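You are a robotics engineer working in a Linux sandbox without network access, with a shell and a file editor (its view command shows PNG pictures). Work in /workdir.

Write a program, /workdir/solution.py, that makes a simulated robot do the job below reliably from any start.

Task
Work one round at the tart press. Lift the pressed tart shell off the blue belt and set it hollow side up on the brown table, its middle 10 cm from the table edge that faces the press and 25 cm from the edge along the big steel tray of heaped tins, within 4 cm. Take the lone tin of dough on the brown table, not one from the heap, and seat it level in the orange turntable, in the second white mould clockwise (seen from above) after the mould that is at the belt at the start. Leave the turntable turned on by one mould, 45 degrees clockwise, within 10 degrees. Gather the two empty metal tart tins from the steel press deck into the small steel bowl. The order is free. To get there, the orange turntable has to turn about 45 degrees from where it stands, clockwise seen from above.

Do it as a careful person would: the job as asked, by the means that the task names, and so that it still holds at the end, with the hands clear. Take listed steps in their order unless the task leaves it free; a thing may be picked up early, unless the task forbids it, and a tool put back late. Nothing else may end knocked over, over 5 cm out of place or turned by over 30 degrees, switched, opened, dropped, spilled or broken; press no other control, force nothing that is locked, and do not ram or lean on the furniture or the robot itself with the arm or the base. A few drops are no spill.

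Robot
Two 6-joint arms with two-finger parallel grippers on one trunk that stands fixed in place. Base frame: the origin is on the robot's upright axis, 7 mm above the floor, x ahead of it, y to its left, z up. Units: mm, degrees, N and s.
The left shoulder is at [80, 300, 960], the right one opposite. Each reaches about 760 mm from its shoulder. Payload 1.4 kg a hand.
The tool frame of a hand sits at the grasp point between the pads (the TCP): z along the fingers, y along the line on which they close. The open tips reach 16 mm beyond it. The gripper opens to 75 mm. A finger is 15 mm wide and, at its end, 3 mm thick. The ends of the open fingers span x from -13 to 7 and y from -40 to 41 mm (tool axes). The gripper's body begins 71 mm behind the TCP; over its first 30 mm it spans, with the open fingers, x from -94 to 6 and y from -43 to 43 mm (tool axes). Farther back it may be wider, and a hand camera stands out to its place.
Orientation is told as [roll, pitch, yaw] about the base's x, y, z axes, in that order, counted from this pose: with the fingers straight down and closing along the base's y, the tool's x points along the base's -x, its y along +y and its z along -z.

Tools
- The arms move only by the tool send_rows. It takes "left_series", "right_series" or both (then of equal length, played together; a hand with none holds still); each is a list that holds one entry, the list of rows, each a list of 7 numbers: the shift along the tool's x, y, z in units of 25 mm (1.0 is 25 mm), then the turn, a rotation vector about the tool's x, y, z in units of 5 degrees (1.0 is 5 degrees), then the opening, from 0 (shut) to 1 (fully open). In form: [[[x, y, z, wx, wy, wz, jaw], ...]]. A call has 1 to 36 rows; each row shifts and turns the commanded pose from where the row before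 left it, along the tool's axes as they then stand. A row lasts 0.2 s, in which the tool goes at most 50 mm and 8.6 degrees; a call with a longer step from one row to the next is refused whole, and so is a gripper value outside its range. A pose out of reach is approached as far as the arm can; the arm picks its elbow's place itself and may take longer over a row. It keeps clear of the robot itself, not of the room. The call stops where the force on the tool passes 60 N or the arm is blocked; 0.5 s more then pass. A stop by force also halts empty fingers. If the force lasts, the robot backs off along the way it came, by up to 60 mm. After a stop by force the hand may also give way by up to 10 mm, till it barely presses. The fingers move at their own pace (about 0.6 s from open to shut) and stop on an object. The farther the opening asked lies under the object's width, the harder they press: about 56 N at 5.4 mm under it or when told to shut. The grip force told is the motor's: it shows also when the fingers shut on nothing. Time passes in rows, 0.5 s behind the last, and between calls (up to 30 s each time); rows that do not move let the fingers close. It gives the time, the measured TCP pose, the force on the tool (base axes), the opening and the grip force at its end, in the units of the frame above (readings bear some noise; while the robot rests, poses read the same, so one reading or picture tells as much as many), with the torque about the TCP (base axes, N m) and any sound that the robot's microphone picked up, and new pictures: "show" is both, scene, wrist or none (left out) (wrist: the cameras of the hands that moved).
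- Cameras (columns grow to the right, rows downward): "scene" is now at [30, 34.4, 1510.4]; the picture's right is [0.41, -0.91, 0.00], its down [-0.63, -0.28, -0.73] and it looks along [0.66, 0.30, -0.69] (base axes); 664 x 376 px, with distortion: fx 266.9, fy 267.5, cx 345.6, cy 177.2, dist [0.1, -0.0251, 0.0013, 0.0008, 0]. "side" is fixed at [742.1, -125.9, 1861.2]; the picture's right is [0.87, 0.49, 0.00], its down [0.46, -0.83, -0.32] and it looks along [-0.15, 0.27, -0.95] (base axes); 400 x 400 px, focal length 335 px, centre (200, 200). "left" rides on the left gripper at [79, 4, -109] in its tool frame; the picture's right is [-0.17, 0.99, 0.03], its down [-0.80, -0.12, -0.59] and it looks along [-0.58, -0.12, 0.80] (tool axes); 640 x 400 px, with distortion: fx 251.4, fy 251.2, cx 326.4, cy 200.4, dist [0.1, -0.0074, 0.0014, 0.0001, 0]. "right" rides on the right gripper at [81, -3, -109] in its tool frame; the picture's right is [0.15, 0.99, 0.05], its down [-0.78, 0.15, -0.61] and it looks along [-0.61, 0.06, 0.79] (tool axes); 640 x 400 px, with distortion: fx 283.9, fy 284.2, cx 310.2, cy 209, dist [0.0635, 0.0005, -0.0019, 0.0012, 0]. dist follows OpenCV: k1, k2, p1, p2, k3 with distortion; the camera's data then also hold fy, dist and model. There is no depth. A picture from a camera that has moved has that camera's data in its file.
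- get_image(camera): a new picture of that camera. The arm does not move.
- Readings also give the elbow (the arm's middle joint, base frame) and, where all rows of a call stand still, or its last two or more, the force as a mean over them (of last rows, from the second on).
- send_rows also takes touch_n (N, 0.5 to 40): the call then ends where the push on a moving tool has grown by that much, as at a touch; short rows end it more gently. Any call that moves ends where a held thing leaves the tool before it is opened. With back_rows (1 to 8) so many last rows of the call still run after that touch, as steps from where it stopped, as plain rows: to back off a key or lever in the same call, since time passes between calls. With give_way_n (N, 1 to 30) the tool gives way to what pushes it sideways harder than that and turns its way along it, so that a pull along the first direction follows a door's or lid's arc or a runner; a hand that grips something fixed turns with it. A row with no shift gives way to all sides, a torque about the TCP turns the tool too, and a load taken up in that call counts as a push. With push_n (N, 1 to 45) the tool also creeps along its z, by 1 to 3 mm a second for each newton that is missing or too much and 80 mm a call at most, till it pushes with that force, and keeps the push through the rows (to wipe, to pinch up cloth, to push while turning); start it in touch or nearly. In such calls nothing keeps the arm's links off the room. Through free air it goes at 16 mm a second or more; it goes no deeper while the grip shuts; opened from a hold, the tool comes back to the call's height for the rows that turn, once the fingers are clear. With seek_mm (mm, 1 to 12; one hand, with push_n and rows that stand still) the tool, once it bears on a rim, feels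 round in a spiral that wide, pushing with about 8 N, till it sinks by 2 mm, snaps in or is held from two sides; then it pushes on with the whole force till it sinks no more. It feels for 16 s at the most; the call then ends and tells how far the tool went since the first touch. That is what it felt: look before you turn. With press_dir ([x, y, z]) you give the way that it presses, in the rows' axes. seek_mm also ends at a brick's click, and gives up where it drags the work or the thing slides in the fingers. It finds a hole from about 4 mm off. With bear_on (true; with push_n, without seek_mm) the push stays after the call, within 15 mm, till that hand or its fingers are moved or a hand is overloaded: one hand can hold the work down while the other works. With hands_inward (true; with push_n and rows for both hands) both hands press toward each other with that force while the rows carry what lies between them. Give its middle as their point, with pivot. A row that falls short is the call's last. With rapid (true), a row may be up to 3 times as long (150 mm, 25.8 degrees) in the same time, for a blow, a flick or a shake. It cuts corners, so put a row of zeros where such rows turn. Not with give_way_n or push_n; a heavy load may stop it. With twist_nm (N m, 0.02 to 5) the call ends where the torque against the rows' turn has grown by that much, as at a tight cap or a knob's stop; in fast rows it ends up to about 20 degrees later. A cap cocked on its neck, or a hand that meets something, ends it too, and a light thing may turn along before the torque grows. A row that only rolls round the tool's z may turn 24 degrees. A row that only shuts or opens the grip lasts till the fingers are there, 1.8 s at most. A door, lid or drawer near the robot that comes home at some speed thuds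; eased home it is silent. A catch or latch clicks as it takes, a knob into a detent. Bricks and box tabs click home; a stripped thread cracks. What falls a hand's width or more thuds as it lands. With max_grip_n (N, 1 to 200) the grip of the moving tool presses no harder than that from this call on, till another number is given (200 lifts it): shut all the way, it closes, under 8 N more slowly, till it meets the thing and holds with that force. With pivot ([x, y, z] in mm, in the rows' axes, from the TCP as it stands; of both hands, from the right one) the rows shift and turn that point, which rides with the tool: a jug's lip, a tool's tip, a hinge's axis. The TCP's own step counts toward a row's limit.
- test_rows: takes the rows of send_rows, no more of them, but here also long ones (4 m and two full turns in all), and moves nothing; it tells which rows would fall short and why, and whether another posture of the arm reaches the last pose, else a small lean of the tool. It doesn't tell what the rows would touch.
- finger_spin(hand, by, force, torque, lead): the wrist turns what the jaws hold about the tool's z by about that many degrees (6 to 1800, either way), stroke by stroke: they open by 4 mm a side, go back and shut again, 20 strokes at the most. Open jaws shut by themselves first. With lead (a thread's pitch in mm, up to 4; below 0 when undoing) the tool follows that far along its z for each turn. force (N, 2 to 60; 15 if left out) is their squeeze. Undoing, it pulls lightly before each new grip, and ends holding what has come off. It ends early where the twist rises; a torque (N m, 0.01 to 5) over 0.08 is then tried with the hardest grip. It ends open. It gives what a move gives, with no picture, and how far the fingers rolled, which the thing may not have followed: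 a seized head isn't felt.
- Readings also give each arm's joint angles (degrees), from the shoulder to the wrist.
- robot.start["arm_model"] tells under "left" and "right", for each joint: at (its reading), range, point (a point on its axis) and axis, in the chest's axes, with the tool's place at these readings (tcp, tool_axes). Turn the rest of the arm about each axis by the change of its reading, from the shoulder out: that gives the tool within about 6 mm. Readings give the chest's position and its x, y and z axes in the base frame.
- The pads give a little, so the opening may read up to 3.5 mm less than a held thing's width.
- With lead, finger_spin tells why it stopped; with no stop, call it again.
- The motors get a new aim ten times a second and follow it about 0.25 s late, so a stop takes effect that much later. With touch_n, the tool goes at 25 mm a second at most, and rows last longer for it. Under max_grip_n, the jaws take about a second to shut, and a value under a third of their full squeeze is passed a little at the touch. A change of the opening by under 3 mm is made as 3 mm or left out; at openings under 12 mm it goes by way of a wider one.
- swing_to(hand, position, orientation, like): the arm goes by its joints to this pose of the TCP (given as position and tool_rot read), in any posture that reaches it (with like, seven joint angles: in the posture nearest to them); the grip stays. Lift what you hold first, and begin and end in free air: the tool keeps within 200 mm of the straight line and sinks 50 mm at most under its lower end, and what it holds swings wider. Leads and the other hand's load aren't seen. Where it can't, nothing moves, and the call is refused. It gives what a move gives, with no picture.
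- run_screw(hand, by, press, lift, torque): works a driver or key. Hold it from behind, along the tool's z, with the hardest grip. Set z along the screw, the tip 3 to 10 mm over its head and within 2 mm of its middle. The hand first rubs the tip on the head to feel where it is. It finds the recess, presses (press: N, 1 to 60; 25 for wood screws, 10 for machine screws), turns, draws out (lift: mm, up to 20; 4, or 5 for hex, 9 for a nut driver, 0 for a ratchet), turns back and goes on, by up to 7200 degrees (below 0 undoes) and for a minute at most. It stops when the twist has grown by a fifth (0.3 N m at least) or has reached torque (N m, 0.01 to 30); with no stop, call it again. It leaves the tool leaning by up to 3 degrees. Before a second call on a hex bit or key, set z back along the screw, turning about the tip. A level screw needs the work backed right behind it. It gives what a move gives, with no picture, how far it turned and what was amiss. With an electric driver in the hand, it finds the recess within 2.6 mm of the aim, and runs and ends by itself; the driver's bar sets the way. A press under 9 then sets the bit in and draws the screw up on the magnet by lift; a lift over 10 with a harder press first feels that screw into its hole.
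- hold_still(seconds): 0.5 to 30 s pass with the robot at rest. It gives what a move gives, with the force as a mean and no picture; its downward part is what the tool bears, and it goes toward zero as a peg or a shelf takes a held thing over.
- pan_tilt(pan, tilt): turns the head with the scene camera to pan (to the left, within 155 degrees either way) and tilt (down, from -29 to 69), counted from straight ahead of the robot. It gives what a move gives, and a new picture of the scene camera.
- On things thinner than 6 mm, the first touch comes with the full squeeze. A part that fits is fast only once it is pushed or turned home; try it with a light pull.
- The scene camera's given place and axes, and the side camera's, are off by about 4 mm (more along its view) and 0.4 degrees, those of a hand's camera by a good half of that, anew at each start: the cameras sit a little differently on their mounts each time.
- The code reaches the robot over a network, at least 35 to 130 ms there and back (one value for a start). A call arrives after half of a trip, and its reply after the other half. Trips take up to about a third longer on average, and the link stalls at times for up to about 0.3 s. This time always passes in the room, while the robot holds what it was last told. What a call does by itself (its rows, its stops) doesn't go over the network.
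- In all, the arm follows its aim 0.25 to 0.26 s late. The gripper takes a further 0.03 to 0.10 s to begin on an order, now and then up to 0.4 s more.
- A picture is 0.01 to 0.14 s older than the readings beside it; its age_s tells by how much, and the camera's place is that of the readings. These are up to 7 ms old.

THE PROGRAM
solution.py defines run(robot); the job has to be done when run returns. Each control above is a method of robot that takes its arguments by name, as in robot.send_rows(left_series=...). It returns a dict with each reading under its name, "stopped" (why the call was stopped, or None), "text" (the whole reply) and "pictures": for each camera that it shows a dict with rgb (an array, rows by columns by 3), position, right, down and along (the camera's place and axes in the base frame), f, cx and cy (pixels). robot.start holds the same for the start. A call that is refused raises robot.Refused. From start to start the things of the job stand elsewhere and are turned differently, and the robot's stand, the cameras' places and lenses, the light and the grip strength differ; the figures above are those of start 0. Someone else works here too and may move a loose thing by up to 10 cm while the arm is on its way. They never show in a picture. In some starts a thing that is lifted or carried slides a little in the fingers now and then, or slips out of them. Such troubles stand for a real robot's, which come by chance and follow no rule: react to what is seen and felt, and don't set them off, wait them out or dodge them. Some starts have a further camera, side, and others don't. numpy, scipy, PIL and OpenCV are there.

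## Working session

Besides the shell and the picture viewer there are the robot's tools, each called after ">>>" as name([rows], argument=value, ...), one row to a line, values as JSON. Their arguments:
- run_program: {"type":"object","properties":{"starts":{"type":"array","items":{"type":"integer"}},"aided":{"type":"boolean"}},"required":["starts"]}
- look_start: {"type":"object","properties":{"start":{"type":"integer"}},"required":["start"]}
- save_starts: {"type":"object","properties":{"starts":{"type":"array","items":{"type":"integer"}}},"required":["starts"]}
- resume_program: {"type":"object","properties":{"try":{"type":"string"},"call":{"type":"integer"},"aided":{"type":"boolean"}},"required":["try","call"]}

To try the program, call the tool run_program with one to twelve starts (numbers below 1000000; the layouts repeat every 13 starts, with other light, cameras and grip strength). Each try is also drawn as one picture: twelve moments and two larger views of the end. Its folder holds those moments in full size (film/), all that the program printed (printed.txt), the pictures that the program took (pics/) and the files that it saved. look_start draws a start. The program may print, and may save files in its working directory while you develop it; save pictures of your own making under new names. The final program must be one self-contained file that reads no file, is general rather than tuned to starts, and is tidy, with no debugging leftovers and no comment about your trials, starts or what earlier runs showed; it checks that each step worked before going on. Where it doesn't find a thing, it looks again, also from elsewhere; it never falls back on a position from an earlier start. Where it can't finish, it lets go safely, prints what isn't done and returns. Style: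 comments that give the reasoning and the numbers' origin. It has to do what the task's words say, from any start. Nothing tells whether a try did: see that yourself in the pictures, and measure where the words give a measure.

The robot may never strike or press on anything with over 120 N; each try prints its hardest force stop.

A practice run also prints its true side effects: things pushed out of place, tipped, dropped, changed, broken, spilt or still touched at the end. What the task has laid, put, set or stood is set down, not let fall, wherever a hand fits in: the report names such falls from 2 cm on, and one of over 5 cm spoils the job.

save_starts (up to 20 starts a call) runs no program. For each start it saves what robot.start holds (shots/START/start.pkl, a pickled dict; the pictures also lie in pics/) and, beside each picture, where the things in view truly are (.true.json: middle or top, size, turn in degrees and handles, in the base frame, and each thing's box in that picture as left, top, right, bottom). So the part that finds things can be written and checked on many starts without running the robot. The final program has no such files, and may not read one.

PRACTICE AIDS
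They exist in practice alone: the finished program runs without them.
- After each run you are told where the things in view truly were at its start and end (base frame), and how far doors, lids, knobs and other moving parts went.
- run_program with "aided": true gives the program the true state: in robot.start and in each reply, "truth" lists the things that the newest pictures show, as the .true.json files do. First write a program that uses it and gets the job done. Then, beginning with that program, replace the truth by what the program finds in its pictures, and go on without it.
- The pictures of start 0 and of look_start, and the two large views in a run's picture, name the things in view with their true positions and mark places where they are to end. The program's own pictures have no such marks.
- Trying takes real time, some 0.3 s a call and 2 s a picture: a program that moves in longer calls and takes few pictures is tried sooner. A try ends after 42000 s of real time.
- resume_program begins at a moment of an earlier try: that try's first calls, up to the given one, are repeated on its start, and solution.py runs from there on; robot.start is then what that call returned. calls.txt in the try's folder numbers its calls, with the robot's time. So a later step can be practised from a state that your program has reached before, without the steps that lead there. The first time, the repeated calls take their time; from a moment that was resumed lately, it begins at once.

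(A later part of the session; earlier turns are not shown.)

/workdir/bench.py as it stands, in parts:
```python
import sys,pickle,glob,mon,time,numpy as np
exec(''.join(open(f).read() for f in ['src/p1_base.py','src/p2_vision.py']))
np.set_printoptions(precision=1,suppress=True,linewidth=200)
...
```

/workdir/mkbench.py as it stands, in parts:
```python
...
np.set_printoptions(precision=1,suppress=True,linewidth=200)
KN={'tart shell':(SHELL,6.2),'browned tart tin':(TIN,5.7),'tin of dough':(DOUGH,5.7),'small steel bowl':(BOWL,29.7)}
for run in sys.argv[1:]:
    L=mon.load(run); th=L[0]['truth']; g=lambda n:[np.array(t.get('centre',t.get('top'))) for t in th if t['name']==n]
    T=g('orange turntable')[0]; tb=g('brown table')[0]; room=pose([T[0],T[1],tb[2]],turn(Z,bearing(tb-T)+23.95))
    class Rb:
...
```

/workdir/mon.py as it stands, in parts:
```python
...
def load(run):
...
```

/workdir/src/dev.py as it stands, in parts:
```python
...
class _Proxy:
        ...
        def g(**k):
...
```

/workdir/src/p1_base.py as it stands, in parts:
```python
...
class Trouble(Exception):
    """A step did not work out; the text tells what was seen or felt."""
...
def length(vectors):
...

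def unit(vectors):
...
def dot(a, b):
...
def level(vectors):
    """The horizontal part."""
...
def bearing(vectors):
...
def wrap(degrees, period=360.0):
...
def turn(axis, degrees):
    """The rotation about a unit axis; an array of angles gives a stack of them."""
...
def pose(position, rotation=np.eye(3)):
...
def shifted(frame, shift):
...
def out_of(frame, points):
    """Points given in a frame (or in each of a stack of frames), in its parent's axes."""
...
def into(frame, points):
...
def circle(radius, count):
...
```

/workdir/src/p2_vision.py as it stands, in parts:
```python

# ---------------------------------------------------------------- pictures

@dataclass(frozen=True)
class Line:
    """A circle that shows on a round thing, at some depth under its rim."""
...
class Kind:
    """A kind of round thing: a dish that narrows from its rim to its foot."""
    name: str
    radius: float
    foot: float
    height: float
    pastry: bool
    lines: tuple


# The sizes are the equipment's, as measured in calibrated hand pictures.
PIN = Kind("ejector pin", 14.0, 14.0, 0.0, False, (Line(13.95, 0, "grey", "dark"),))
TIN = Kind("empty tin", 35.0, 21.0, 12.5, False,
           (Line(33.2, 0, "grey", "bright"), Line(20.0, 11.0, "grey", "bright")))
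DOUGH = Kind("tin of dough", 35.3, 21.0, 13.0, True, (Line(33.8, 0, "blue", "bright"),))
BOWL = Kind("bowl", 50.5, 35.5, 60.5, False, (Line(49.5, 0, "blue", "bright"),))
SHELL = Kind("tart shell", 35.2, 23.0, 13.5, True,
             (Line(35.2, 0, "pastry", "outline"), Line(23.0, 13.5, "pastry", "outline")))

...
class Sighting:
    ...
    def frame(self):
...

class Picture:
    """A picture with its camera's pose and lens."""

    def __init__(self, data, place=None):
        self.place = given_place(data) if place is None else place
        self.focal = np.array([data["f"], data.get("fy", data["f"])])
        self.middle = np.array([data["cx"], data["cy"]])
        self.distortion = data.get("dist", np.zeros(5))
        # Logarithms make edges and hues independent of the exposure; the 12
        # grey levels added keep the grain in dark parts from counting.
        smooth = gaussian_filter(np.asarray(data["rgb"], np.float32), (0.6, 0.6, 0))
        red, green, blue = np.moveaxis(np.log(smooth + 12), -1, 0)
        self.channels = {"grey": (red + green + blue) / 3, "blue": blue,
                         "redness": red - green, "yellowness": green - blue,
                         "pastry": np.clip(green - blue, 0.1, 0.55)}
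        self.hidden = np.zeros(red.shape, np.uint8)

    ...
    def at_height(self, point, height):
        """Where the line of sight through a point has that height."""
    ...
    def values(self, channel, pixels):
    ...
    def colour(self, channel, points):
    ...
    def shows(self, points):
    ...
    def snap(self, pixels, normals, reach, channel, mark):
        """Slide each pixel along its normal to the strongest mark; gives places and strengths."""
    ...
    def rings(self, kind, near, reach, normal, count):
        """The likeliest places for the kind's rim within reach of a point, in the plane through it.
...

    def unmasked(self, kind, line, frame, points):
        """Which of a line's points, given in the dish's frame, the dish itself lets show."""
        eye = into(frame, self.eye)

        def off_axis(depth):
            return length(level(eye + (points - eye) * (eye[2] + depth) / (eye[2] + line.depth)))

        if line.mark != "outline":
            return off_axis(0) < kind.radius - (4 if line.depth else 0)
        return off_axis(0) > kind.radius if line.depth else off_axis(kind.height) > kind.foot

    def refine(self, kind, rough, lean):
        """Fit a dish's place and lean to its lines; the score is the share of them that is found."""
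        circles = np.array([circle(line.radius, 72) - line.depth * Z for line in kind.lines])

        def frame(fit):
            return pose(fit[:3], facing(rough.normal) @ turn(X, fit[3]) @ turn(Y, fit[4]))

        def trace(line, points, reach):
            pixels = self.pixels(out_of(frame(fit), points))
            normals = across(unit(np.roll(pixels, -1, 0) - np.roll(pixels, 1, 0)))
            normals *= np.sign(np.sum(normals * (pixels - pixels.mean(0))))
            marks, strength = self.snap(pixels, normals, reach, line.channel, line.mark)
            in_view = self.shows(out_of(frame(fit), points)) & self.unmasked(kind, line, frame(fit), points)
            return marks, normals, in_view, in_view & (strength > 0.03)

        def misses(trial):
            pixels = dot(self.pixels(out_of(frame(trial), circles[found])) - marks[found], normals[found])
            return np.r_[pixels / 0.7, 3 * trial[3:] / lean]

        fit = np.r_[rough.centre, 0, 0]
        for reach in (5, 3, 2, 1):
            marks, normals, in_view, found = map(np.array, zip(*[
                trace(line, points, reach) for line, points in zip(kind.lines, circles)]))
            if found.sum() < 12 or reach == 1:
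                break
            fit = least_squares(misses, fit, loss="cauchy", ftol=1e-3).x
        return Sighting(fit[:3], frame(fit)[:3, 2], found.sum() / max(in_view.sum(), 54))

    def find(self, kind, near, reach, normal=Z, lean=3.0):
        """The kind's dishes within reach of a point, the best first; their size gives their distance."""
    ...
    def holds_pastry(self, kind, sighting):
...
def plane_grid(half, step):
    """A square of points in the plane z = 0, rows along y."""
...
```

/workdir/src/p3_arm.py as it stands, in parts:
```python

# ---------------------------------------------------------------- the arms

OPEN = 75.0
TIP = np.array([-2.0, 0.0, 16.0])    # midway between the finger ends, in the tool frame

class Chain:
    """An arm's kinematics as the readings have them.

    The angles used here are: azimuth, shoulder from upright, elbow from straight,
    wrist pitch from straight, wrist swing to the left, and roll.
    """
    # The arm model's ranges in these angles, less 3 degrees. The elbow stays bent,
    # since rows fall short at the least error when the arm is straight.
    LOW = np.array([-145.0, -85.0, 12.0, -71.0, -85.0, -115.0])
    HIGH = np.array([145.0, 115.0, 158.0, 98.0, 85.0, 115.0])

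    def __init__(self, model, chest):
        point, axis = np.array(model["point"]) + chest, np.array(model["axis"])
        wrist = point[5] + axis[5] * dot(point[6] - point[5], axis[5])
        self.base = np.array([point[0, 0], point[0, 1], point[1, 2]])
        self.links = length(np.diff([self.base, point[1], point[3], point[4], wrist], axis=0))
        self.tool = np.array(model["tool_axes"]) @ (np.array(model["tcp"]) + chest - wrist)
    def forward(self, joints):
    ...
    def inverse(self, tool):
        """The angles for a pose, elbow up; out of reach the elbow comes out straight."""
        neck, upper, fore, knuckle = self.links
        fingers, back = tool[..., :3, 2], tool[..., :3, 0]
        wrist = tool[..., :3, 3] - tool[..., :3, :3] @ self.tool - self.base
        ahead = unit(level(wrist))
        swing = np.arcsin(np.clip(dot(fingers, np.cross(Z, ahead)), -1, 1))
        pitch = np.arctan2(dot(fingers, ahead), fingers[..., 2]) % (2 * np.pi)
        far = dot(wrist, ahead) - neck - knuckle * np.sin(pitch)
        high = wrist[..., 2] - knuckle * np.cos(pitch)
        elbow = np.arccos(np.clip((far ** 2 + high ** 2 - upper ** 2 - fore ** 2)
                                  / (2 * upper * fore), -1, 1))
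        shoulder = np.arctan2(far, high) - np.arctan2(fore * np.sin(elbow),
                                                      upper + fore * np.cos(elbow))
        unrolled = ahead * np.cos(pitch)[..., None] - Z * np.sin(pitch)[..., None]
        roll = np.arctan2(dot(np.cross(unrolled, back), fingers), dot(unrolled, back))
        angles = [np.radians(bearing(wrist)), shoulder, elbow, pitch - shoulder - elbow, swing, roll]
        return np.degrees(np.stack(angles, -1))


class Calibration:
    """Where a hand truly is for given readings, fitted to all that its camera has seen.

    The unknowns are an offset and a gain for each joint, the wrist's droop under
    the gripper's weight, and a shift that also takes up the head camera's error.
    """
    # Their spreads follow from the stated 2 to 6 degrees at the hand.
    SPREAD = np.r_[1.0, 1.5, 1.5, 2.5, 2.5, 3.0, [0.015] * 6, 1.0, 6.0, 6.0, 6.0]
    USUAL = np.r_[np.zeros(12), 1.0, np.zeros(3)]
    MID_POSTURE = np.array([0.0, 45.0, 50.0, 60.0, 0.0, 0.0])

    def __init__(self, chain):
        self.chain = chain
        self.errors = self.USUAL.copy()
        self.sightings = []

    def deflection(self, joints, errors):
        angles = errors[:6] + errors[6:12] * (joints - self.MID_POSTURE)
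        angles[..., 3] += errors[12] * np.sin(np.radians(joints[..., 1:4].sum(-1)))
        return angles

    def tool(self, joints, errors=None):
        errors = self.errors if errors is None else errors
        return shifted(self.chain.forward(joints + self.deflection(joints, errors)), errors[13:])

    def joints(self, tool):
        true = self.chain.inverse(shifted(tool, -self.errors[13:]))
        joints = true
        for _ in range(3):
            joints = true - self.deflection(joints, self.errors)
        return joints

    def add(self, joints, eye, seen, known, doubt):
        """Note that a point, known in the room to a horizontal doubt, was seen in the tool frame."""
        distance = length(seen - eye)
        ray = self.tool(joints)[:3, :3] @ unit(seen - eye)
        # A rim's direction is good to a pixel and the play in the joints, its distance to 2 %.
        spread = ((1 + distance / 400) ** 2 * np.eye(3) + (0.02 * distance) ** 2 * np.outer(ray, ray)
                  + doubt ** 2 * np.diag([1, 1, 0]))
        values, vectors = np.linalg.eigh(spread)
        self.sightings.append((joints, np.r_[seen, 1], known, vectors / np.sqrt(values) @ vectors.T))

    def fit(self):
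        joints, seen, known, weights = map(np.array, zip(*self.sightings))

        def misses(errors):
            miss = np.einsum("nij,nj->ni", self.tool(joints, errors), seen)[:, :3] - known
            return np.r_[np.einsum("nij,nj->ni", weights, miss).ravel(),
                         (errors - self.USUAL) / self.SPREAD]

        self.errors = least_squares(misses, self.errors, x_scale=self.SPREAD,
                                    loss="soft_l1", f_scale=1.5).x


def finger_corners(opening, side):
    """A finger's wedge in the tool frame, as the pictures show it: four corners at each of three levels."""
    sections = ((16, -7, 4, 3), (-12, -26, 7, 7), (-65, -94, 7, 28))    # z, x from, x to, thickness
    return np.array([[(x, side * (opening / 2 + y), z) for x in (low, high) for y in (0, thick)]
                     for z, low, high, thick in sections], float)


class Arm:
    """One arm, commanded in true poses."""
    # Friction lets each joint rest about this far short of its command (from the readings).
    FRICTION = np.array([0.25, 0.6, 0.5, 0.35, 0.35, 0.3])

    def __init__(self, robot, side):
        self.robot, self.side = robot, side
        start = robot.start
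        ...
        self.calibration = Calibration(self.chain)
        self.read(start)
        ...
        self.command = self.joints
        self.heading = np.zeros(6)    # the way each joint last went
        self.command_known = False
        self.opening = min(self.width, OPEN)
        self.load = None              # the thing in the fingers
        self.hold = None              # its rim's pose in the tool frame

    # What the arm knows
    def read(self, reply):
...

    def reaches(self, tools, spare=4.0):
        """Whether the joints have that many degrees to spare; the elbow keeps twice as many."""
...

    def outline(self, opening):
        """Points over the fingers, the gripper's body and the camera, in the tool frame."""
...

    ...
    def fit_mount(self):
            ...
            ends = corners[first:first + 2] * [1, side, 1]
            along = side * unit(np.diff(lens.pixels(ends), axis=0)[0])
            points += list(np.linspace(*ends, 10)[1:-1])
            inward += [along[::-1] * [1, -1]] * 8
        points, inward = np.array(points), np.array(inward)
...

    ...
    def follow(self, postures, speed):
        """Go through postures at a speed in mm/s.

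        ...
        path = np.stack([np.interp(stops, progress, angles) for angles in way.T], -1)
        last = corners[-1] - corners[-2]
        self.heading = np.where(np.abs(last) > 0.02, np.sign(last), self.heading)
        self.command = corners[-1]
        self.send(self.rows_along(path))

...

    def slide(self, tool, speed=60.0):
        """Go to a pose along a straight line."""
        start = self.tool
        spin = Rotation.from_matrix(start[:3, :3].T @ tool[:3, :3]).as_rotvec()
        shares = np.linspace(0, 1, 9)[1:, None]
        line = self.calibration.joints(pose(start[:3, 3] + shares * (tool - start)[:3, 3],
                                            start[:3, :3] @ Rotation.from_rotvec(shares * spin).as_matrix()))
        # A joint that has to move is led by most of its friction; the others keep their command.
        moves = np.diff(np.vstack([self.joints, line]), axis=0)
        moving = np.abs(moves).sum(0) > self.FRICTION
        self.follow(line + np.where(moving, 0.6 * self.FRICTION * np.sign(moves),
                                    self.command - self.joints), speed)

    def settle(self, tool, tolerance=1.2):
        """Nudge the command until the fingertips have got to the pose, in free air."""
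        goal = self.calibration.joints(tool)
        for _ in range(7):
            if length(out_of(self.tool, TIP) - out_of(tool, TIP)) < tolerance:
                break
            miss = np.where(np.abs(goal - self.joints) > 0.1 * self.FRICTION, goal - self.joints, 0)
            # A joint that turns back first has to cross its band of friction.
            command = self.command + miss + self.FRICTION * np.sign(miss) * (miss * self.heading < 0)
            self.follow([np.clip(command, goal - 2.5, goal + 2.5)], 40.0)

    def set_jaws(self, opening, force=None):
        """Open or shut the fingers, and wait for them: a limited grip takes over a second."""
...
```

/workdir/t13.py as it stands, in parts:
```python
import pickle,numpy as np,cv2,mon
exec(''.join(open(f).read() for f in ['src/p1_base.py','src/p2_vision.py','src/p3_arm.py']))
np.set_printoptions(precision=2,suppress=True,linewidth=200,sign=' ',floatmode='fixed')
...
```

View /workdir/tmp/a.png

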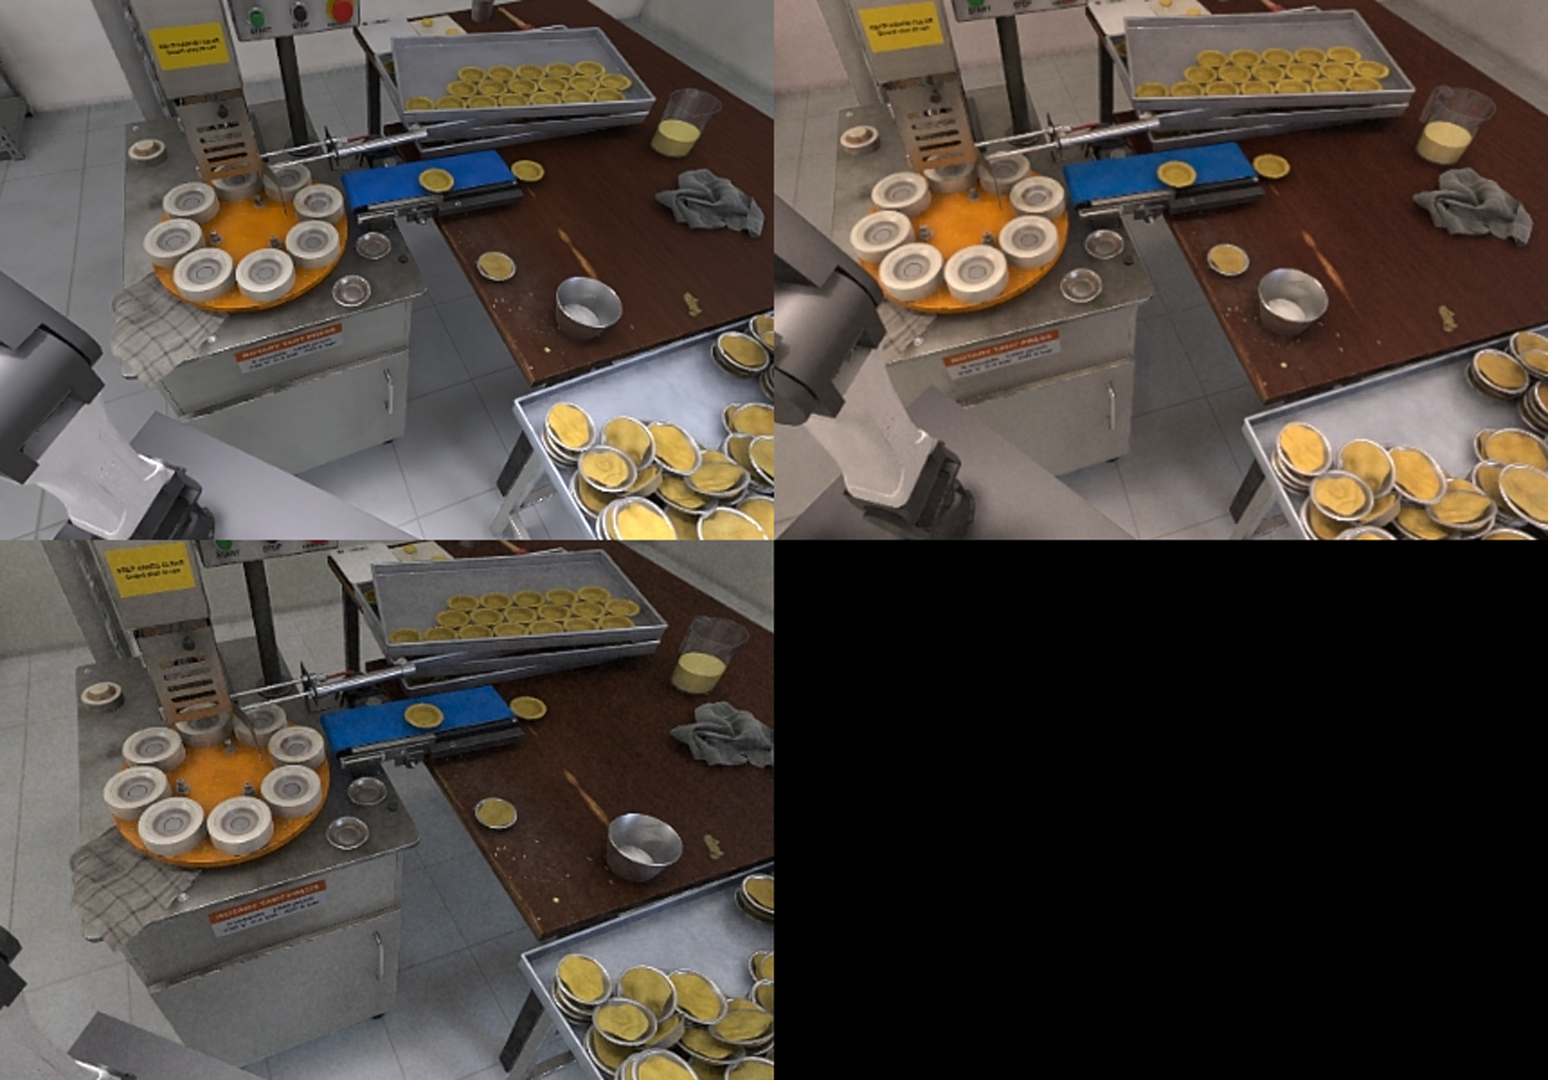

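```bash
cd /workdir && python3 - <<'EOF'
s=open('src/p2_vision.py').read()
s=s.replace('''SHELL = Kind("tart shell", 35.2, 23.0, 13.5, True,
             (Line(35.2, 0, "pastry", "outline"), Line(23.0, 13.5, "pastry", "outline")))''','''SHELL = Kind("tart shell", 35.2, 23.0, 13.5, True, (Line(35.2, 0, "pastry", "outline"),))
MOULD = Kind("mould", 49.0, 49.0, 31.0, False, (Line(43.0, 0, "blue", "bright"),))''')
s=s.replace('''"pastry": np.clip(green - blue, 0.1, 0.55)}''','''"pastry": np.maximum(smooth[..., 1] - smooth[..., 2], 0) / 60}''')
old=s[s.index("    def unmasked"):s.index("    def refine")]
s=s.replace(old,'''    def unmasked(self, kind, line, frame, points):
        """Which of a line's points, given in the dish's frame, show through its opening."""
        eye = into(frame, self.eye)
        crossing = eye + (points - eye) * eye[2] / (eye[2] + line.depth)
        return (line.depth == 0) | (length(crossing) < kind.radius - 4)

''')
open('src/p2_vision.py','w').write(s)
EOF
python3 bench.py SHELL
cat > t15.py <<'EOF'
from bench import *
KN={'tart shell':(SHELL,6.2),'browned tart tin':(TIN,5.7),'tin of dough':(DOUGH,5.7),'small steel bowl':(BOWL,29.7)}
for run in ['003_start0','003_start2','003_start8']:
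    L=mon.load('runs/'+run); th=L[0]['truth']; g=lambda n:[np.array(t.get('centre',t.get('top'))) for t in th if t['name']==n]
    T=g('orange turntable')[0]; tb=g('brown table')[0]; room=pose([T[0],T[1],tb[2]],turn(Z,bearing(tb-T)+23.95)); W=lambda *p:out_of(room,p)
    r=[r for r in L if r['tag']=='head1'][0]; pic=Picture(r['pictures']['scene'])
    print(run,'eye',into(room,pic.eye),[(t['name'][:8],into(room,np.array(t['centre']))[:2]) for t in r['truth'] if t['name'] in KN and into(room,np.array(t['centre']))[1]>-420])
    for kind,near,reach in ((MOULD,W(0,0,70),200),(TIN,W(170,-130,12.5),160),(DOUGH,W(470,-260,13),200),(BOWL,W(500,-280,60.5),220),(SHELL,W(380,0,71),180)):
        print(' ',kind.name,'rough',np.round([s.score*100 for s in pic.rings(kind,near,reach,Z,9)]))
        for s in pic.find(kind,near,reach):
            p=into(room,pic.at_height(s.centre,near[2])); print('    ',p[:2],'%.2f'%s.score,'dz %.0f'%(s.centre[2]-near[2]),('r %.1f a %.1f'%(length(p[:2]),wrap(bearing(p),45))) if kind is MOULD else '')
    t=np.arange(-32,25,4)
    for ch in ('redness','grey'):
        print(ch,np.round(100*np.array([pic.colour(ch,out_of(room,np.linspace([369+d,-130,0],[369+d,-410,0],30))).mean() for d in t])))
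        print(ch,np.round(100*np.array([pic.colour(ch,out_of(room,np.linspace([400,-440+d,0],[680,-440+d,0],30))).mean() for d in t])))
EOF
python3 t15.py
```

```text
29 29 median [  0.2   1.7   1.   32.1 275.1] mad [ 1.   1.5  0.   8.9 90.4] t 0.12583935671839222
003_start0 eye [  36.6 -702.7  711.1] [('tart she', array([378. , -13.4])), ('tin of d', array([ 420.5, -216.7])), ('browned ', array([ 145.6, -184.8])), ('small st', array([ 501.3, -364.2])), ('browned ', array([216.2, -92.1]))]
  mould rough [81. 80. 79. 77. 73. 72. 69. 69. 68.]
     [ 96.5 -87.3] 1.00 dz 30 r 130.2 a 2.9
     [-93.5 -97.8] 1.00 dz 30 r 135.3 a 1.3
     [   3.6 -131.9] 1.00 dz 30 r 132.0 a 1.6
     [-105.    93.8] 1.00 dz 12 r 140.8 a 3.2
     [-138.2   -4.4] 1.00 dz 21 r 138.3 a 1.8
     [130.8  10.1] 1.00 dz 19 r 131.1 a 4.4
  empty tin rough [71. 69. 60. 54. 48. 48. 45. 44. 43.]
     [101.6 -33.5] 0.95 dz 238 
     [211.9 -90. ] 0.85 dz -23 
     [ 141.3 -182.5] 0.83 dz -19 
  tin of dough rough [82. 71. 67. 63. 56. 56. 53. 50. 45.]
     [ 415.3 -213.2] 1.00 dz -31 
  bowl rough [84. 43. 41. 38. 36. 35. 34. 33. 33.]
     [ 496.1 -360.7] 1.00 dz -19 
     [ 372.8 -238.2] 0.68 dz -36 
     [ 384.6 -170.6] 0.68 dz -93 
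     [ 376.5 -265.5] 0.67 dz 18 
  tart shell rough [88. 64. 60. 57. 53. 52. 50. 45. 40.]
     [374.1  -9.6] 1.00 dz -56 
     [565.1 -41.8] 1.00 dz -54 
redness [-1. -1. -1. -0.  2. 10. 22. 27. 29. 31. 33. 33. 31. 29. 28.]
redness [-2. -3. -3. -5. -6. -5. -2.  2. 12. 25. 30. 36. 37. 37. 37.]
grey [449. 449. 449. 449. 447. 426. 402. 408. 422. 418. 408. 403. 407. 414. 417.]
grey [503. 496. 488. 474. 461. 479. 482. 441. 383. 381. 411. 408. 405. 404. 403.]
003_start2 eye [  55.2 -709.2  708.9] [('tart she', array([395.3, -15.5])), ('tin of d', array([ 427. , -191.2])), ('browned ', array([ 168.7, -172.4])), ('small st', array([ 464.6, -319.8])), ('browned ', array([231.5, -94. ]))]
  mould rough [80. 79. 78. 78. 75. 71. 71. 70. 68.]
     [ -81.1 -103.9] 1.00 dz 27 r 131.8 a 7.0
     [-91.5  84. ] 1.00 dz 16 r 124.2 a 2.4
     [106.9 -92. ] 1.00 dz 28 r 141.0 a 4.3
     [  14.6 -137. ] 1.00 dz 29 r 137.8 a 6.1
     [-125.1  -12.3] 1.00 dz 16 r 125.7 a 5.6
     [141.4   4.7] 1.00 dz 20 r 141.5 a 1.9
  empty tin rough [69. 66. 61. 59. 54. 49. 46. 46. 44.]
     [ 11.2 -87.1] 0.96 dz 242 
     [111.4 -37.8] 0.96 dz 236 
     [ 174.6 -173.8] 0.83 dz -17 
     [238.1 -95.5] 0.83 dz -12 
  tin of dough rough [79. 69. 63. 61. 58. 58. 53. 49. 45.]
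     [ 432.8 -189.9] 1.00 dz -24 
  bowl rough [83. 44. 44. 40. 40. 38. 37. 36. 34.]
     [ 470.7 -316.7] 1.00 dz -16 
     [ 431.5 -233. ] 0.69 dz 74 
     [ 455.7 -316.6] 0.68 dz 105 
     [ 384.7 -430.8] 0.67 dz -52 
     [ 387.  -239.2] 0.61 dz -42 
  tart shell rough [95. 70. 63. 59. 57. 56. 52. 40. 34.]
     [400.8 -15.2] 1.00 dz -33 
redness [ 4.  4.  4.  4.  4.  4.  5.  9. 19. 33. 38. 39. 42. 43. 42.]
redness [ 5.  4.  3.  1.  2.  3.  7. 14. 29. 37. 42. 47. 47. 47. 47.]
grey [447. 447. 447. 447. 448. 447. 447. 446. 427. 409. 419. 427. 419. 411. 409.]
grey [494. 486. 474. 457. 462. 485. 460. 408. 366. 397. 416. 412. 411. 411. 411.]
003_start8 eye [  11.8 -728.9  693.9] [('tart she', array([375.9,  -2.6])), ('tin of d', array([ 417.9, -220.1])), ('browned ', array([ 169.2, -172.8])), ('small st', array([ 568.9, -377.2])), ('browned ', array([232.2, -93.8]))]
  mould rough [79. 77. 77. 76. 76. 70. 69. 67. 67.]
     [ -85.4 -106.9] 1.00 dz 29 r 136.8 a 6.4
     [  10.6 -140.4] 1.00 dz 30 r 140.8 a 4.3
     [102.9 -95.9] 1.00 dz 29 r 140.6 a 2.0
     [-95.7  81.5] 1.00 dz 16 r 125.7 a 4.6
     [-129.5  -15.1] 1.00 dz 23 r 130.3 a 6.7
     [137.1   0.5] 1.00 dz 20 r 137.1 a 0.2
  empty tin rough [68. 61. 59. 53. 50. 45. 43. 42. 42.]
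     [ 10.7 -87.3] 0.94 dz 235 
     [110.7 -38.2] 0.93 dz 229 
     [ 170.4 -177.7] 0.88 dz -15 
     [233.4 -99.1] 0.85 dz -23 
  tin of dough rough [81. 59. 58. 57. 56. 54. 52. 46. 45.]
     [ 418.5 -222.3] 1.00 dz -32 
  bowl rough [83. 40. 39. 36. 35. 34. 32. 32. 31.]
     [ 569.1 -378.7] 1.00 dz -18 
     [ 380.6 -181.1] 0.72 dz 27 
     [ 374.  -243.3] 0.68 dz 32 
     [ 373.5 -437.2] 0.67 dz -54 
     [ 546.1 -412.9] 0.65 dz 44 
     [ 515.9 -435.6] 0.65 dz -108 
  tart shell rough [88. 54. 54. 49. 47. 43. 29. 26. 23.]
     [377.3  -5.9] 1.00 dz -48 
redness [-4. -3. -3. -3. -3. -1.  5. 15. 23. 25. 26. 28. 29. 28. 26.]
redness [-3. -5. -7. -7. -5. -1.  5. 15. 22. 29. 32. 33. 32. 32. 31.]
grey [457. 457. 456. 455. 455. 454. 439. 402. 393. 407. 412. 402. 393. 394. 402.]
grey [466. 455. 440. 446. 471. 445. 395. 355. 382. 394. 388. 386. 383. 381. 380.]
```

```bash
cd /workdir && ls src old
grep -n "MOULD\|def " src/p2_vision.py
```

```text
old:
dev.py
p1_base.py
p2_vision.py
p3_arm.py

src:
dev.py
p1_base.py
p2_vision.py
p3_arm.py
31:MOULD = Kind("mould", 49.0, 49.0, 31.0, False, (Line(43.0, 0, "blue", "bright"),))
42:    def frame(self):
49:    def __init__(self, data, place=None):
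64:    def eye(self):
67:    def pixels(self, points):
75:    def at_height(self, point, height):
79:    def values(self, channel, pixels):
83:    def colour(self, channel, points):
86:    def shows(self, points):
92:    def hide(self, corners):
97:    def snap(self, pixels, normals, reach, channel, mark):
101:        def contrast(way):
102:            def at(offset):
113:    def rings(self, kind, near, reach, normal, count):
143:    def unmasked(self, kind, line, frame, points):
149:    def refine(self, kind, rough, lean):
153:        def frame(fit):
156:        def trace(line, points, reach):
164:        def misses(trial):
177:    def find(self, kind, near, reach, normal=Z, lean=3.0):
189:    def holds_pastry(self, kind, sighting):
194:def across(directions):
199:def given_place(data):
204:def plane_grid(half, step):
```

```bash
cd /workdir && python3 - <<'EOF'
s=open('src/p2_vision.py').read()
old=s[s.index("    def find("):s.index("    def holds_pastry")]
s=s.replace(old,'''    def find(self, kind, near, reach, least=SURE, normal=Z, lean=3.0):
        """The kind's dishes within reach of a point, the best first."""
        found = []
        for rough in self.rings(kind, near, reach, normal, count=3 + int(reach / 20)):
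            if rough.score < least - 0.2:
                break
            fine = self.refine(kind, rough, lean)
            fine.score = (rough.score + fine.score) / 2
            # A rim's size tells its distance to some percent; much more off is another circle.
            fits = abs(length(fine.centre - self.eye) / length(rough.centre - self.eye) - 1) < 0.15
            if fine.score > least and fits and self.holds_pastry(kind, fine) == kind.pastry:
                found.append(fine)
        return distinct(found, kind.radius)

''')
s=s.replace('''def across(directions):''','''def distinct(sightings, apart):
    """The sightings by falling score, less those that repeat a better one."""
    ranked = sorted(sightings, key=lambda sighting: -sighting.score)
    return [one for rank, one in enumerate(ranked)
            if all(length(one.centre - better.centre) > apart for better in ranked[:rank])]


def across(directions):''')
s=s.replace('''class Picture:
''','''# A rim in full view scores 0.7 to 0.95, a half hidden one over 0.5, chance circles up to 0.58.
SURE, LIKELY = 0.64, 0.5


class Picture:
''')
s=s.replace('''    pastry: bool
    lines: tuple
''','''    pastry: bool
    vagueness: float    # the share by which its size in a picture varies with the light
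    lines: tuple
''')
old=s[s.index("PIN = Kind"):s.index("@dataclass\nclass Sighting")]
s=s.replace(old,'''PIN = Kind("ejector pin", 14.0, 14.0, 0.0, False, 0.012, (Line(13.95, 0, "grey", "dark"),))
MOULD = Kind("mould", 49.0, 49.0, 31.0, False, 0.04, (Line(44.0, 0, "blue", "bright"),))
TIN = Kind("empty tin", 35.0, 21.0, 12.5, False, 0.045,
           (Line(33.2, 0, "grey", "bright"), Line(20.0, 11.0, "grey", "bright")))
DOUGH = Kind("tin of dough", 35.3, 21.0, 13.0, True, 0.02, (Line(33.6, 0, "blue", "bright"),))
BOWL = Kind("bowl", 50.5, 35.5, 60.5, False, 0.012, (Line(49.3, 0, "blue", "bright"),))
SHELL = Kind("tart shell", 35.2, 23.0, 13.5, True, 0.02, (Line(35.2, 0, "pastry", "outline"),))


''')
open('src/p2_vision.py','w').write(s)

s=open('src/p3_arm.py').read()
s=s.replace("# ---------------------------------------------------------------- the arms","# ---------------------------------------------------------------- the arm")
s=s.replace("TIP = np.array([-2.0, 0.0, 16.0])","TIP = np.array([-1.0, 0.0, 16.0])")
s=s.replace("LOW = np.array([-145.0, -85.0, 12.0,","LOW = np.array([-145.0, -85.0, 14.0,")
s=s.replace('''"""The angles for a pose, elbow up; out of reach the elbow comes out straight."""''','''"""The angles for a pose, elbow up; toward a pose out of reach the arm is all but straight."""''')
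s=s.replace("/ (2 * upper * fore), -1, 1))","/ (2 * upper * fore), -1, 0.978))")
old=s[s.index("class Calibration"):s.index("def finger_corners")]
s=s.replace(old,'''class Calibration:
    """Where the hand truly is for given readings, fitted to all that its camera has seen.

    The unknowns are an offset and a gain for each joint, the wrist's droop under
    the gripper's weight, a shift that also takes up the head camera's error, and
    how far each rim truly lies beside the place where it was first believed to be.
    """
    # The spreads follow from the stated 2 to 6 degrees at the hand. Its own
    # weight bends the arm down by a degree or two and some millimetres.
    SPREAD = np.r_[1.0, 1.5, 1.5, 2.5, 2.5, 3.0, [0.015] * 6, 1.0, 8.0, 8.0, 8.0]
    USUAL = np.r_[np.zeros(12), 1.5, 0.0, 0.0, -5.0]
    MID_POSTURE = np.array([0.0, 45.0, 50.0, 60.0, 0.0, 0.0])

    def __init__(self, chain):
        self.chain = chain
        self.errors = self.USUAL.copy()
        self.landmarks = {}
        self.sightings = []

    def deflection(self, joints, errors):
        angles = errors[:6] + errors[6:12] * (joints - self.MID_POSTURE)
        angles[..., 3] += errors[12] * np.sin(np.radians(joints[..., 1:4].sum(-1)))
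        return angles

    def tool(self, joints, errors=None):
        errors = self.errors if errors is None else errors
        return shifted(self.chain.forward(joints + self.deflection(joints, errors)), errors[13:])

    def joints(self, tool):
        true = self.chain.inverse(shifted(tool, -self.errors[13:]))
        joints = true
        for _ in range(3):
            joints = true - self.deflection(joints, self.errors)
        return joints

    def add(self, joints, eye, seen, spot):
        """Note where a resting rim was seen from a posture, by the calibration so far."""
        number = self.landmarks.setdefault(spot, (len(self.landmarks), spot.centre, spot.doubt))[0]
        distance, ray = length(seen - eye), unit(seen - eye)
        along = np.outer(ray, ray)
        # The direction is good to a pixel and the millimetre of play in the joints.
        weight = (np.eye(3) - along) / (1 + distance / 400) + along / (1 + spot.kind.vagueness * distance)
        self.sightings.append((joints, np.r_[into(self.tool(joints), seen), 1], number, weight))

    def fit(self):
        joints, seen, numbers, weights = map(np.array, zip(*self.sightings))
        _, believed, doubts = map(np.array, zip(*self.landmarks.values()))
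        count = len(self.errors)

        def misses(unknowns):
            places = believed + doubts[:, None] * unknowns[count:].reshape(-1, 2) @ [X, Y]
            tools = self.tool(joints, self.USUAL + self.SPREAD * unknowns[:count])
            miss = np.einsum("nij,nj->ni", tools, seen)[:, :3] - places[numbers]
            return np.r_[np.einsum("nij,nj->ni", weights, miss).ravel(), unknowns]

        start = np.r_[(self.errors - self.USUAL) / self.SPREAD, np.zeros(2 * len(doubts))]
        best = least_squares(misses, start, loss="soft_l1", f_scale=1.5, ftol=1e-5).x
        self.errors = self.USUAL + self.SPREAD * best[:count]


''')
s=s.replace("sections = ((16, -7, 4, 3),","sections = ((16, -8, 7, 3),")
s=s.replace("FRICTION = np.array([0.25, 0.6, 0.5, 0.35, 0.35, 0.3])","FRICTION = np.array([0.2, 0.75, 0.3, 0.35, 0.38, 0.3])")
s=s.replace('''        self.heading = np.zeros(6)    # the way each joint last went
''','')
s=s.replace('''        self.load = None              # the thing in the fingers
        self.hold = None              # its rim's pose in the tool frame
''','')
old=s[s.index("    def reaches"):s.index("    def outline")]
s=s.replace(old,'''    def strain(self, tools):
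        """A cost for poses near the joints' limits, infinite for those that leave no room to correct.

        Under 45 degrees at the elbow the arm's height scatters by millimetres,
        and at 24 degrees it can reach only 7 mm farther.
        """
        joints = self.calibration.joints(tools)
        free = ((joints > Chain.LOW + 3) & (joints < Chain.HIGH - 3)).all(-1) & (joints[..., 2] > 24)
        return np.where(free, np.maximum(45 - joints[..., 2], 0) / 7, np.inf)

''')
s=s.replace("along = side * unit(np.diff(lens.pixels(ends), axis=0)[0])\n            points += list(np.linspace(*ends, 10)[1:-1])\n            inward += [along[::-1] * [1, -1]] * 8","points += list(np.linspace(*ends, 10)[1:-1])\n            inward += [side * across(unit(np.diff(lens.pixels(ends), axis=0)[0]))] * 8")
s=s.replace('''        last = corners[-1] - corners[-2]
        self.heading = np.where(np.abs(last) > 0.02, np.sign(last), self.heading)
''','')
old=s[s.index("    def slide"):s.index("    def set_jaws")]
s=s.replace(old,'''    def slide(self, tool, speed=60.0):
        """Go to a pose along a straight line."""
        start = self.tool
        spin = Rotation.from_matrix(start[:3, :3].T @ tool[:3, :3]).as_rotvec()
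        shares = np.linspace(0, 1, 9)[1:, None]
        line = self.calibration.joints(pose(start[:3, 3] + shares * (tool - start)[:3, 3],
                                            start[:3, :3] @ Rotation.from_rotvec(shares * spin).as_matrix()))
        # A joint that has to move is led by most of its friction.
        moves = np.diff(np.vstack([self.joints, line]), axis=0) * len(line)
        self.follow(line + 0.8 * np.clip(moves, -self.FRICTION, self.FRICTION), speed)

    def settle(self, tool, tolerance=1.8, tries=4):
        """Nudge the command until the fingertips have got to the pose."""
        goal = self.calibration.joints(tool)
        for _ in range(tries):
            if length(out_of(self.tool, TIP) - out_of(tool, TIP)) < tolerance:
                break
            miss, lag = goal - self.joints, self.command - self.joints
            # A joint that is short keeps the lead it has shown to need, but not so much
            # that it would press on anything. One that is there is left at ease.
            lead = np.sign(miss) * np.clip(lag * np.sign(miss), 0.7 * self.FRICTION, 2 * self.FRICTION)
            self.follow([np.where(np.abs(miss) > 0.2 * self.FRICTION, goal + lead, goal + lag / 2)], 40.0)

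''')
open('src/p3_arm.py','w').write(s)
EOF
cat > src/p4_room.py <<'EOF'

# ---------------------------------------------------------------- the work place

# The press's build in its own frame: the origin is on the turntable's axis at the
# level of deck and table, x runs along the belt and y away from the operator.
# Measured in pictures from several sides; boxes are x from, to, y from, to, top.
DECK = (-260, 282, -224, 85, 0)
TABLE = (369, 900, -440, 85, 0)
BELT = (195, 540, -52, 85, 77.5)    # its top at x = 0; it falls by BELT_SLOPE
BELT_SLOPE = 0.05
FITTINGS = (
    (195, 275, -67, -50, 60),       # guide bar before the belt
    (300, 560, -88, -50, 35),       # the belt's knob and foot
    (560, 900, -50, 85, 30),        # shells of earlier rounds at the belt's end
    (30, 110, 10, 85, 100),         # sweep arm
    (-260, 900, 85, 700, 900),      # column, guard, cylinder, controls and trays behind
    (320, 1100, -1000, -445, 100),  # the tray of heaped tins
)
PLATE_RADIUS, PLATE_TOP = 186.0, 39.0
MOULD_CIRCLE, MOULD_FLOOR, MOULD_TOP = 135.0, 57.5, 70.0
BOWL_FLOOR = 4.5


@dataclass(eq=False)
class Spot:
    """Where a dish rests: its rim's middle, and the doubt of that sideways (infinite: to be sought)."""
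    kind: Kind
    centre: np.ndarray
    doubt: float


class Room:
    """The map of the work place, made from a head picture."""

    def __init__(self, picture):
        axis, mould_bearing = self.find_turntable(picture)
        corner, heading = self.find_table(picture, pose(axis, turn(Z, self.find_belt(picture, axis))))
        self.frame = pose(axis, turn(Z, heading))
        self.axis, self.level = axis, axis[2]
        self.shell_goal = corner + turn(Z, heading) @ [100.0, 250.0, SHELL.height]
        # Two moulds clockwise from the one that lies nearest to the belt's direction.
        self.first_bearing = heading + wrap(mould_bearing - heading, 45) - 90
        self.set_turn(0.0, doubt=1.0)
        self.things = {}
        self.tins_in_bowl = 0

    @staticmethod
    def find_turntable(picture):
        """The foot of its axis and the bearing of a mould; the moulds' spacing gives the height."""
        floor_plan = plane_grid(1200, 8) + 850 * Z    # any bench height will do to begin with
        orange = (picture.shows(floor_plan) & (picture.colour("redness", floor_plan) > 0.28)
                  & (picture.colour("yellowness", floor_plan) > 0.85))
        near = floor_plan.reshape(-1, 3)[gaussian_filter(orange.astype(float), 12).argmax()] + 20 * Z
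        moulds = [mould.centre for mould in picture.find(MOULD, near, 240)]
        if len(moulds) < 4:
            raise Trouble("the turntable is not in view")

        def spokes(fit):
            return np.array([picture.at_height(mould, fit[2]) for mould in moulds]) - fit

        fit = least_squares(lambda f: length(spokes(f)) - MOULD_CIRCLE, near, loss="soft_l1")
        true = np.abs(fit.fun) < 4
        if true.sum() < 4:
            raise Trouble("the moulds seen do not form the turntable's circle")
        phase = np.angle(np.exp(8j * np.radians(bearing(spokes(fit.x)[true]))).sum(), deg=True) / 8
        return fit.x - MOULD_TOP * Z, phase

    @staticmethod
    def find_belt(picture, axis):
        """The belt's direction, to a degree or two; its middle lies 2.7 degrees to the left of that."""
        around = plane_grid(600, 5)
        points = axis + around + 58 * Z
        blue = picture.shows(points) & (picture.colour("yellowness", points) < -0.4) & (length(around) < 600)
        if blue.sum() * 5 ** 2 < 15000:    # under half of its area
            raise Trouble("the belt is not in view")
        return bearing(around[blue].mean(0)) - 2.7

    @staticmethod
    def find_table(picture, frame):
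        """The corner between the edge that faces the press and the edge along the tray, and its heading."""
        # Seen from the robot, the brown ends at the board's lower edges, 11 mm under its top.
        edges = np.r_[np.linspace(20 * Y, 320 * Y, 30), np.linspace(20 * X, 320 * X, 30)] - 11 * Z
        outward = np.repeat([-X, -Y], 30, axis=0)

        def pixels(fit, points):
            return picture.pixels(out_of(frame @ pose([*fit[:2], 0], turn(Z, fit[2])), points))

        fit = np.array([TABLE[0], TABLE[2], 0.0])
        for reach in (16, 4):
            normals = across(unit(pixels(fit, edges + np.cross(Z, outward)) - pixels(fit, edges)))
            normals *= np.sign(dot(normals, pixels(fit, edges + outward) - pixels(fit, edges)))[:, None]
            marks, strength = picture.snap(pixels(fit, edges), normals, reach, "redness", "outline")
            best = least_squares(lambda f: dot(pixels(f, edges) - marks, normals), fit, loss="soft_l1")
            fit = best.x
        if ((np.abs(best.fun) < 1.5) & (strength > 0.04)).reshape(2, -1).mean(1).min() < 0.5:
            raise Trouble("the table's edges are not in view")
        return out_of(frame, [*fit[:2], 0]), bearing(frame[:3, 0]) + fit[2]

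    def set_turn(self, turned, doubt):
        """Note how far clockwise the turntable has gone; the mould for the tin comes first."""
        self.turned = turned
        self.moulds = out_of(pose(self.axis + MOULD_TOP * Z, turn(Z, self.first_bearing - turned)),
                             circle(MOULD_CIRCLE, 8))
        self.pins = [Spot(PIN, mould + (MOULD_FLOOR - MOULD_TOP) * Z, doubt) for mould in self.moulds]

    def within(self, box, points, margin=0.0):
        x, y, _ = np.moveaxis(into(self.frame, points), -1, 0)
        return (x > box[0] - margin) & (x < box[1] + margin) & (y > box[2] - margin) & (y < box[3] + margin)

    def ground(self, points, margin=0.0):
        """The height of the furniture under points, all of it widened by a margin."""
        tops = np.where(self.within(BELT, points, margin),
                        BELT[4] - BELT_SLOPE * into(self.frame, points)[..., 0], -self.level)
        for box in (DECK, TABLE, *FITTINGS):
            tops = np.where(self.within(box, points, margin), np.maximum(tops, box[4]), tops)
        spokes = level(points - self.axis)
        aside = wrap(bearing(spokes) - self.first_bearing + self.turned, 45)
        off_mould = np.abs(length(spokes) * np.exp(1j * np.radians(aside)) - MOULD_CIRCLE)
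        recess = np.interp(off_mould + margin, (23, 37), (MOULD_FLOOR, MOULD_TOP))
        turntable = np.where(off_mould < MOULD.radius + margin, recess, PLATE_TOP)
        return self.level + np.where(length(spokes) < PLATE_RADIUS + margin, np.maximum(tops, turntable), tops)

    def headroom(self, points, margin, ignore=None):
        """How high points are over the furniture and over the things that stand on it."""
        tops = self.ground(points, margin)
        for spot in self.things.values():
            if spot is not ignore and np.isfinite(spot.doubt):
                kind, rim = spot.kind, spot.centre[2]
                floor = self.level + BOWL_FLOOR + TIN.height * self.tins_in_bowl if kind is BOWL else rim
                off = length(level(points - spot.centre))
                dish = np.interp(off + margin, (kind.foot - 2, kind.radius - 2), (floor, rim))
                tops = np.where(off < kind.radius + margin, np.maximum(tops, dish), tops)
        return points[..., 2] - tops

    def may_rest(self, kind, point):
        """Whether a thing of this round can lie there; the trays and the belt's end hold others."""
        if length(level(point - self.axis)) < PLATE_RADIUS:
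            return kind is DOUGH    # the empty moulds look much like tins
        return (any(self.within(box, point) for box in (DECK, TABLE, BELT, *FITTINGS[:2]))
                and not self.within(FITTINGS[2], point))

    def search(self, picture, kind, near, reach, least=SURE):
        """The resting dishes of a kind around a point, each set onto what it stands on."""
        if reach < kind.radius:
            heights = [near[2]]
        else:
            heights = self.level + kind.height + np.array([0, 35, 62] if kind.pastry else [0])
        found = []
        for height in heights:
            for one in picture.find(kind, level(near) + height * Z, reach, least):
                rests = self.ground(picture.at_height(one.centre, height)) + kind.height
                one.centre = picture.at_height(one.centre, rests)
                if abs(rests - height) < 14 and self.may_rest(kind, one.centre):
                    found.append(one)
        return distinct(found, kind.radius)
EOF
cat > t16.py <<'EOF'
import mon,time,numpy as np,pickle
exec(''.join(open(f).read() for f in ['src/p1_base.py','src/p2_vision.py','src/p3_arm.py','src/p4_room.py']))
np.set_printoptions(precision=1,suppress=True,linewidth=200)
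for run in ['003_start0','003_start2','003_start8']:
    L=mon.load('runs/'+run); th=L[0]['truth']; g=lambda n:[np.array(t.get('centre',t.get('top'))) for t in th if t['name']==n]
    T=g('orange turntable')[0]; tb=g('brown table')[0]; tr=pose([T[0],T[1],tb[2]],turn(Z,bearing(tb-T)+23.95))
    r=[r for r in L if r['tag']=='head1'][0]; pic=Picture(r['pictures']['scene']); t0=time.time()
    room=Room(pic); W=lambda *p:out_of(room.frame,p)
    print(run,into(tr,room.axis),bearing(room.frame[:3,0])-bearing(tr[:3,0]),'goal',into(tr,room.shell_goal),into(room.frame,room.shell_goal),'mould',into(room.frame,room.moulds[0]),time.time()-t0)
    for k in (TIN,DOUGH,SHELL,BOWL): print('  ',k.name,[(into(room.frame,s.centre),round(float(s.score),2)) for s in room.search(pic,k,W(350,-180,0),380)],round(time.time()-t0,1))
EOF
python3 t16.py
```

```text
003_start0 [-3.8  2.5  0.7] 0.0946970228823858 goal [ 463.1 -185.9   14.2] [ 466.6 -189.2   13.5] mould [   7.1 -134.8   70. ] 0.49890685081481934
   empty tin [(array([ 144.8, -185.8,   12.5]), 0.76), (array([215.4, -93.6,  12.5]), 0.69)] 1.6
   tin of dough [(array([ 418.5, -216.8,   13. ]), 0.9), (array([377.3, -12.6,  71.7]), 0.83)] 4.6
   tart shell [(array([376.9, -14.8,  72.2]), 0.94)] 7.2
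   bowl [(array([ 498.8, -364.4,   60.5]), 0.92), (array([ 214.3, -112.5,   60.5]), 0.64)] 8.0
003_start2 [ 7.2  5.9 -9. ] -0.0027917816716183097 goal [ 478.8 -183.8    4.5] [ 471.7 -189.6   13.5] mould [   8.  -134.8   70. ] 0.4793565273284912
   empty tin [(array([ 168.9, -172.7,   12.5]), 0.74), (array([233.3, -93.4,  12.5]), 0.68)] 1.6
   tin of dough [(array([ 430.5, -189. ,   13. ]), 0.89), (array([399.2, -10.1,  70.7]), 0.82)] 4.5
   tart shell [(array([398.4, -11.4,  71.2]), 0.98), (array([ 430.7, -188.2,   13.5]), 0.8)] 7.3
   bowl [(array([ 469.5, -317.1,   60.5]), 0.88)] 8.2
003_start8 [ 3.9  0.4 -6.8] -0.09445624876045855 goal [ 472.6 -187.3    6.7] [ 469.  -186.9   13.5] mould [   7.7 -134.8   70. ] 0.4945516586303711
   empty tin [(array([ 168.4, -172.3,   12.5]), 0.74), (array([231.9, -92.9,  12.5]), 0.67)] 1.5
   tin of dough [(array([ 419., -217.,   13.]), 0.89), (array([377.6,   2.2,  71.7]), 0.85)] 4.5
   tart shell [(array([376.7,   0.7,  72.3]), 0.95)] 7.0
   bowl [(array([ 571.8, -374.4,   60.5]), 0.9)] 7.8
```

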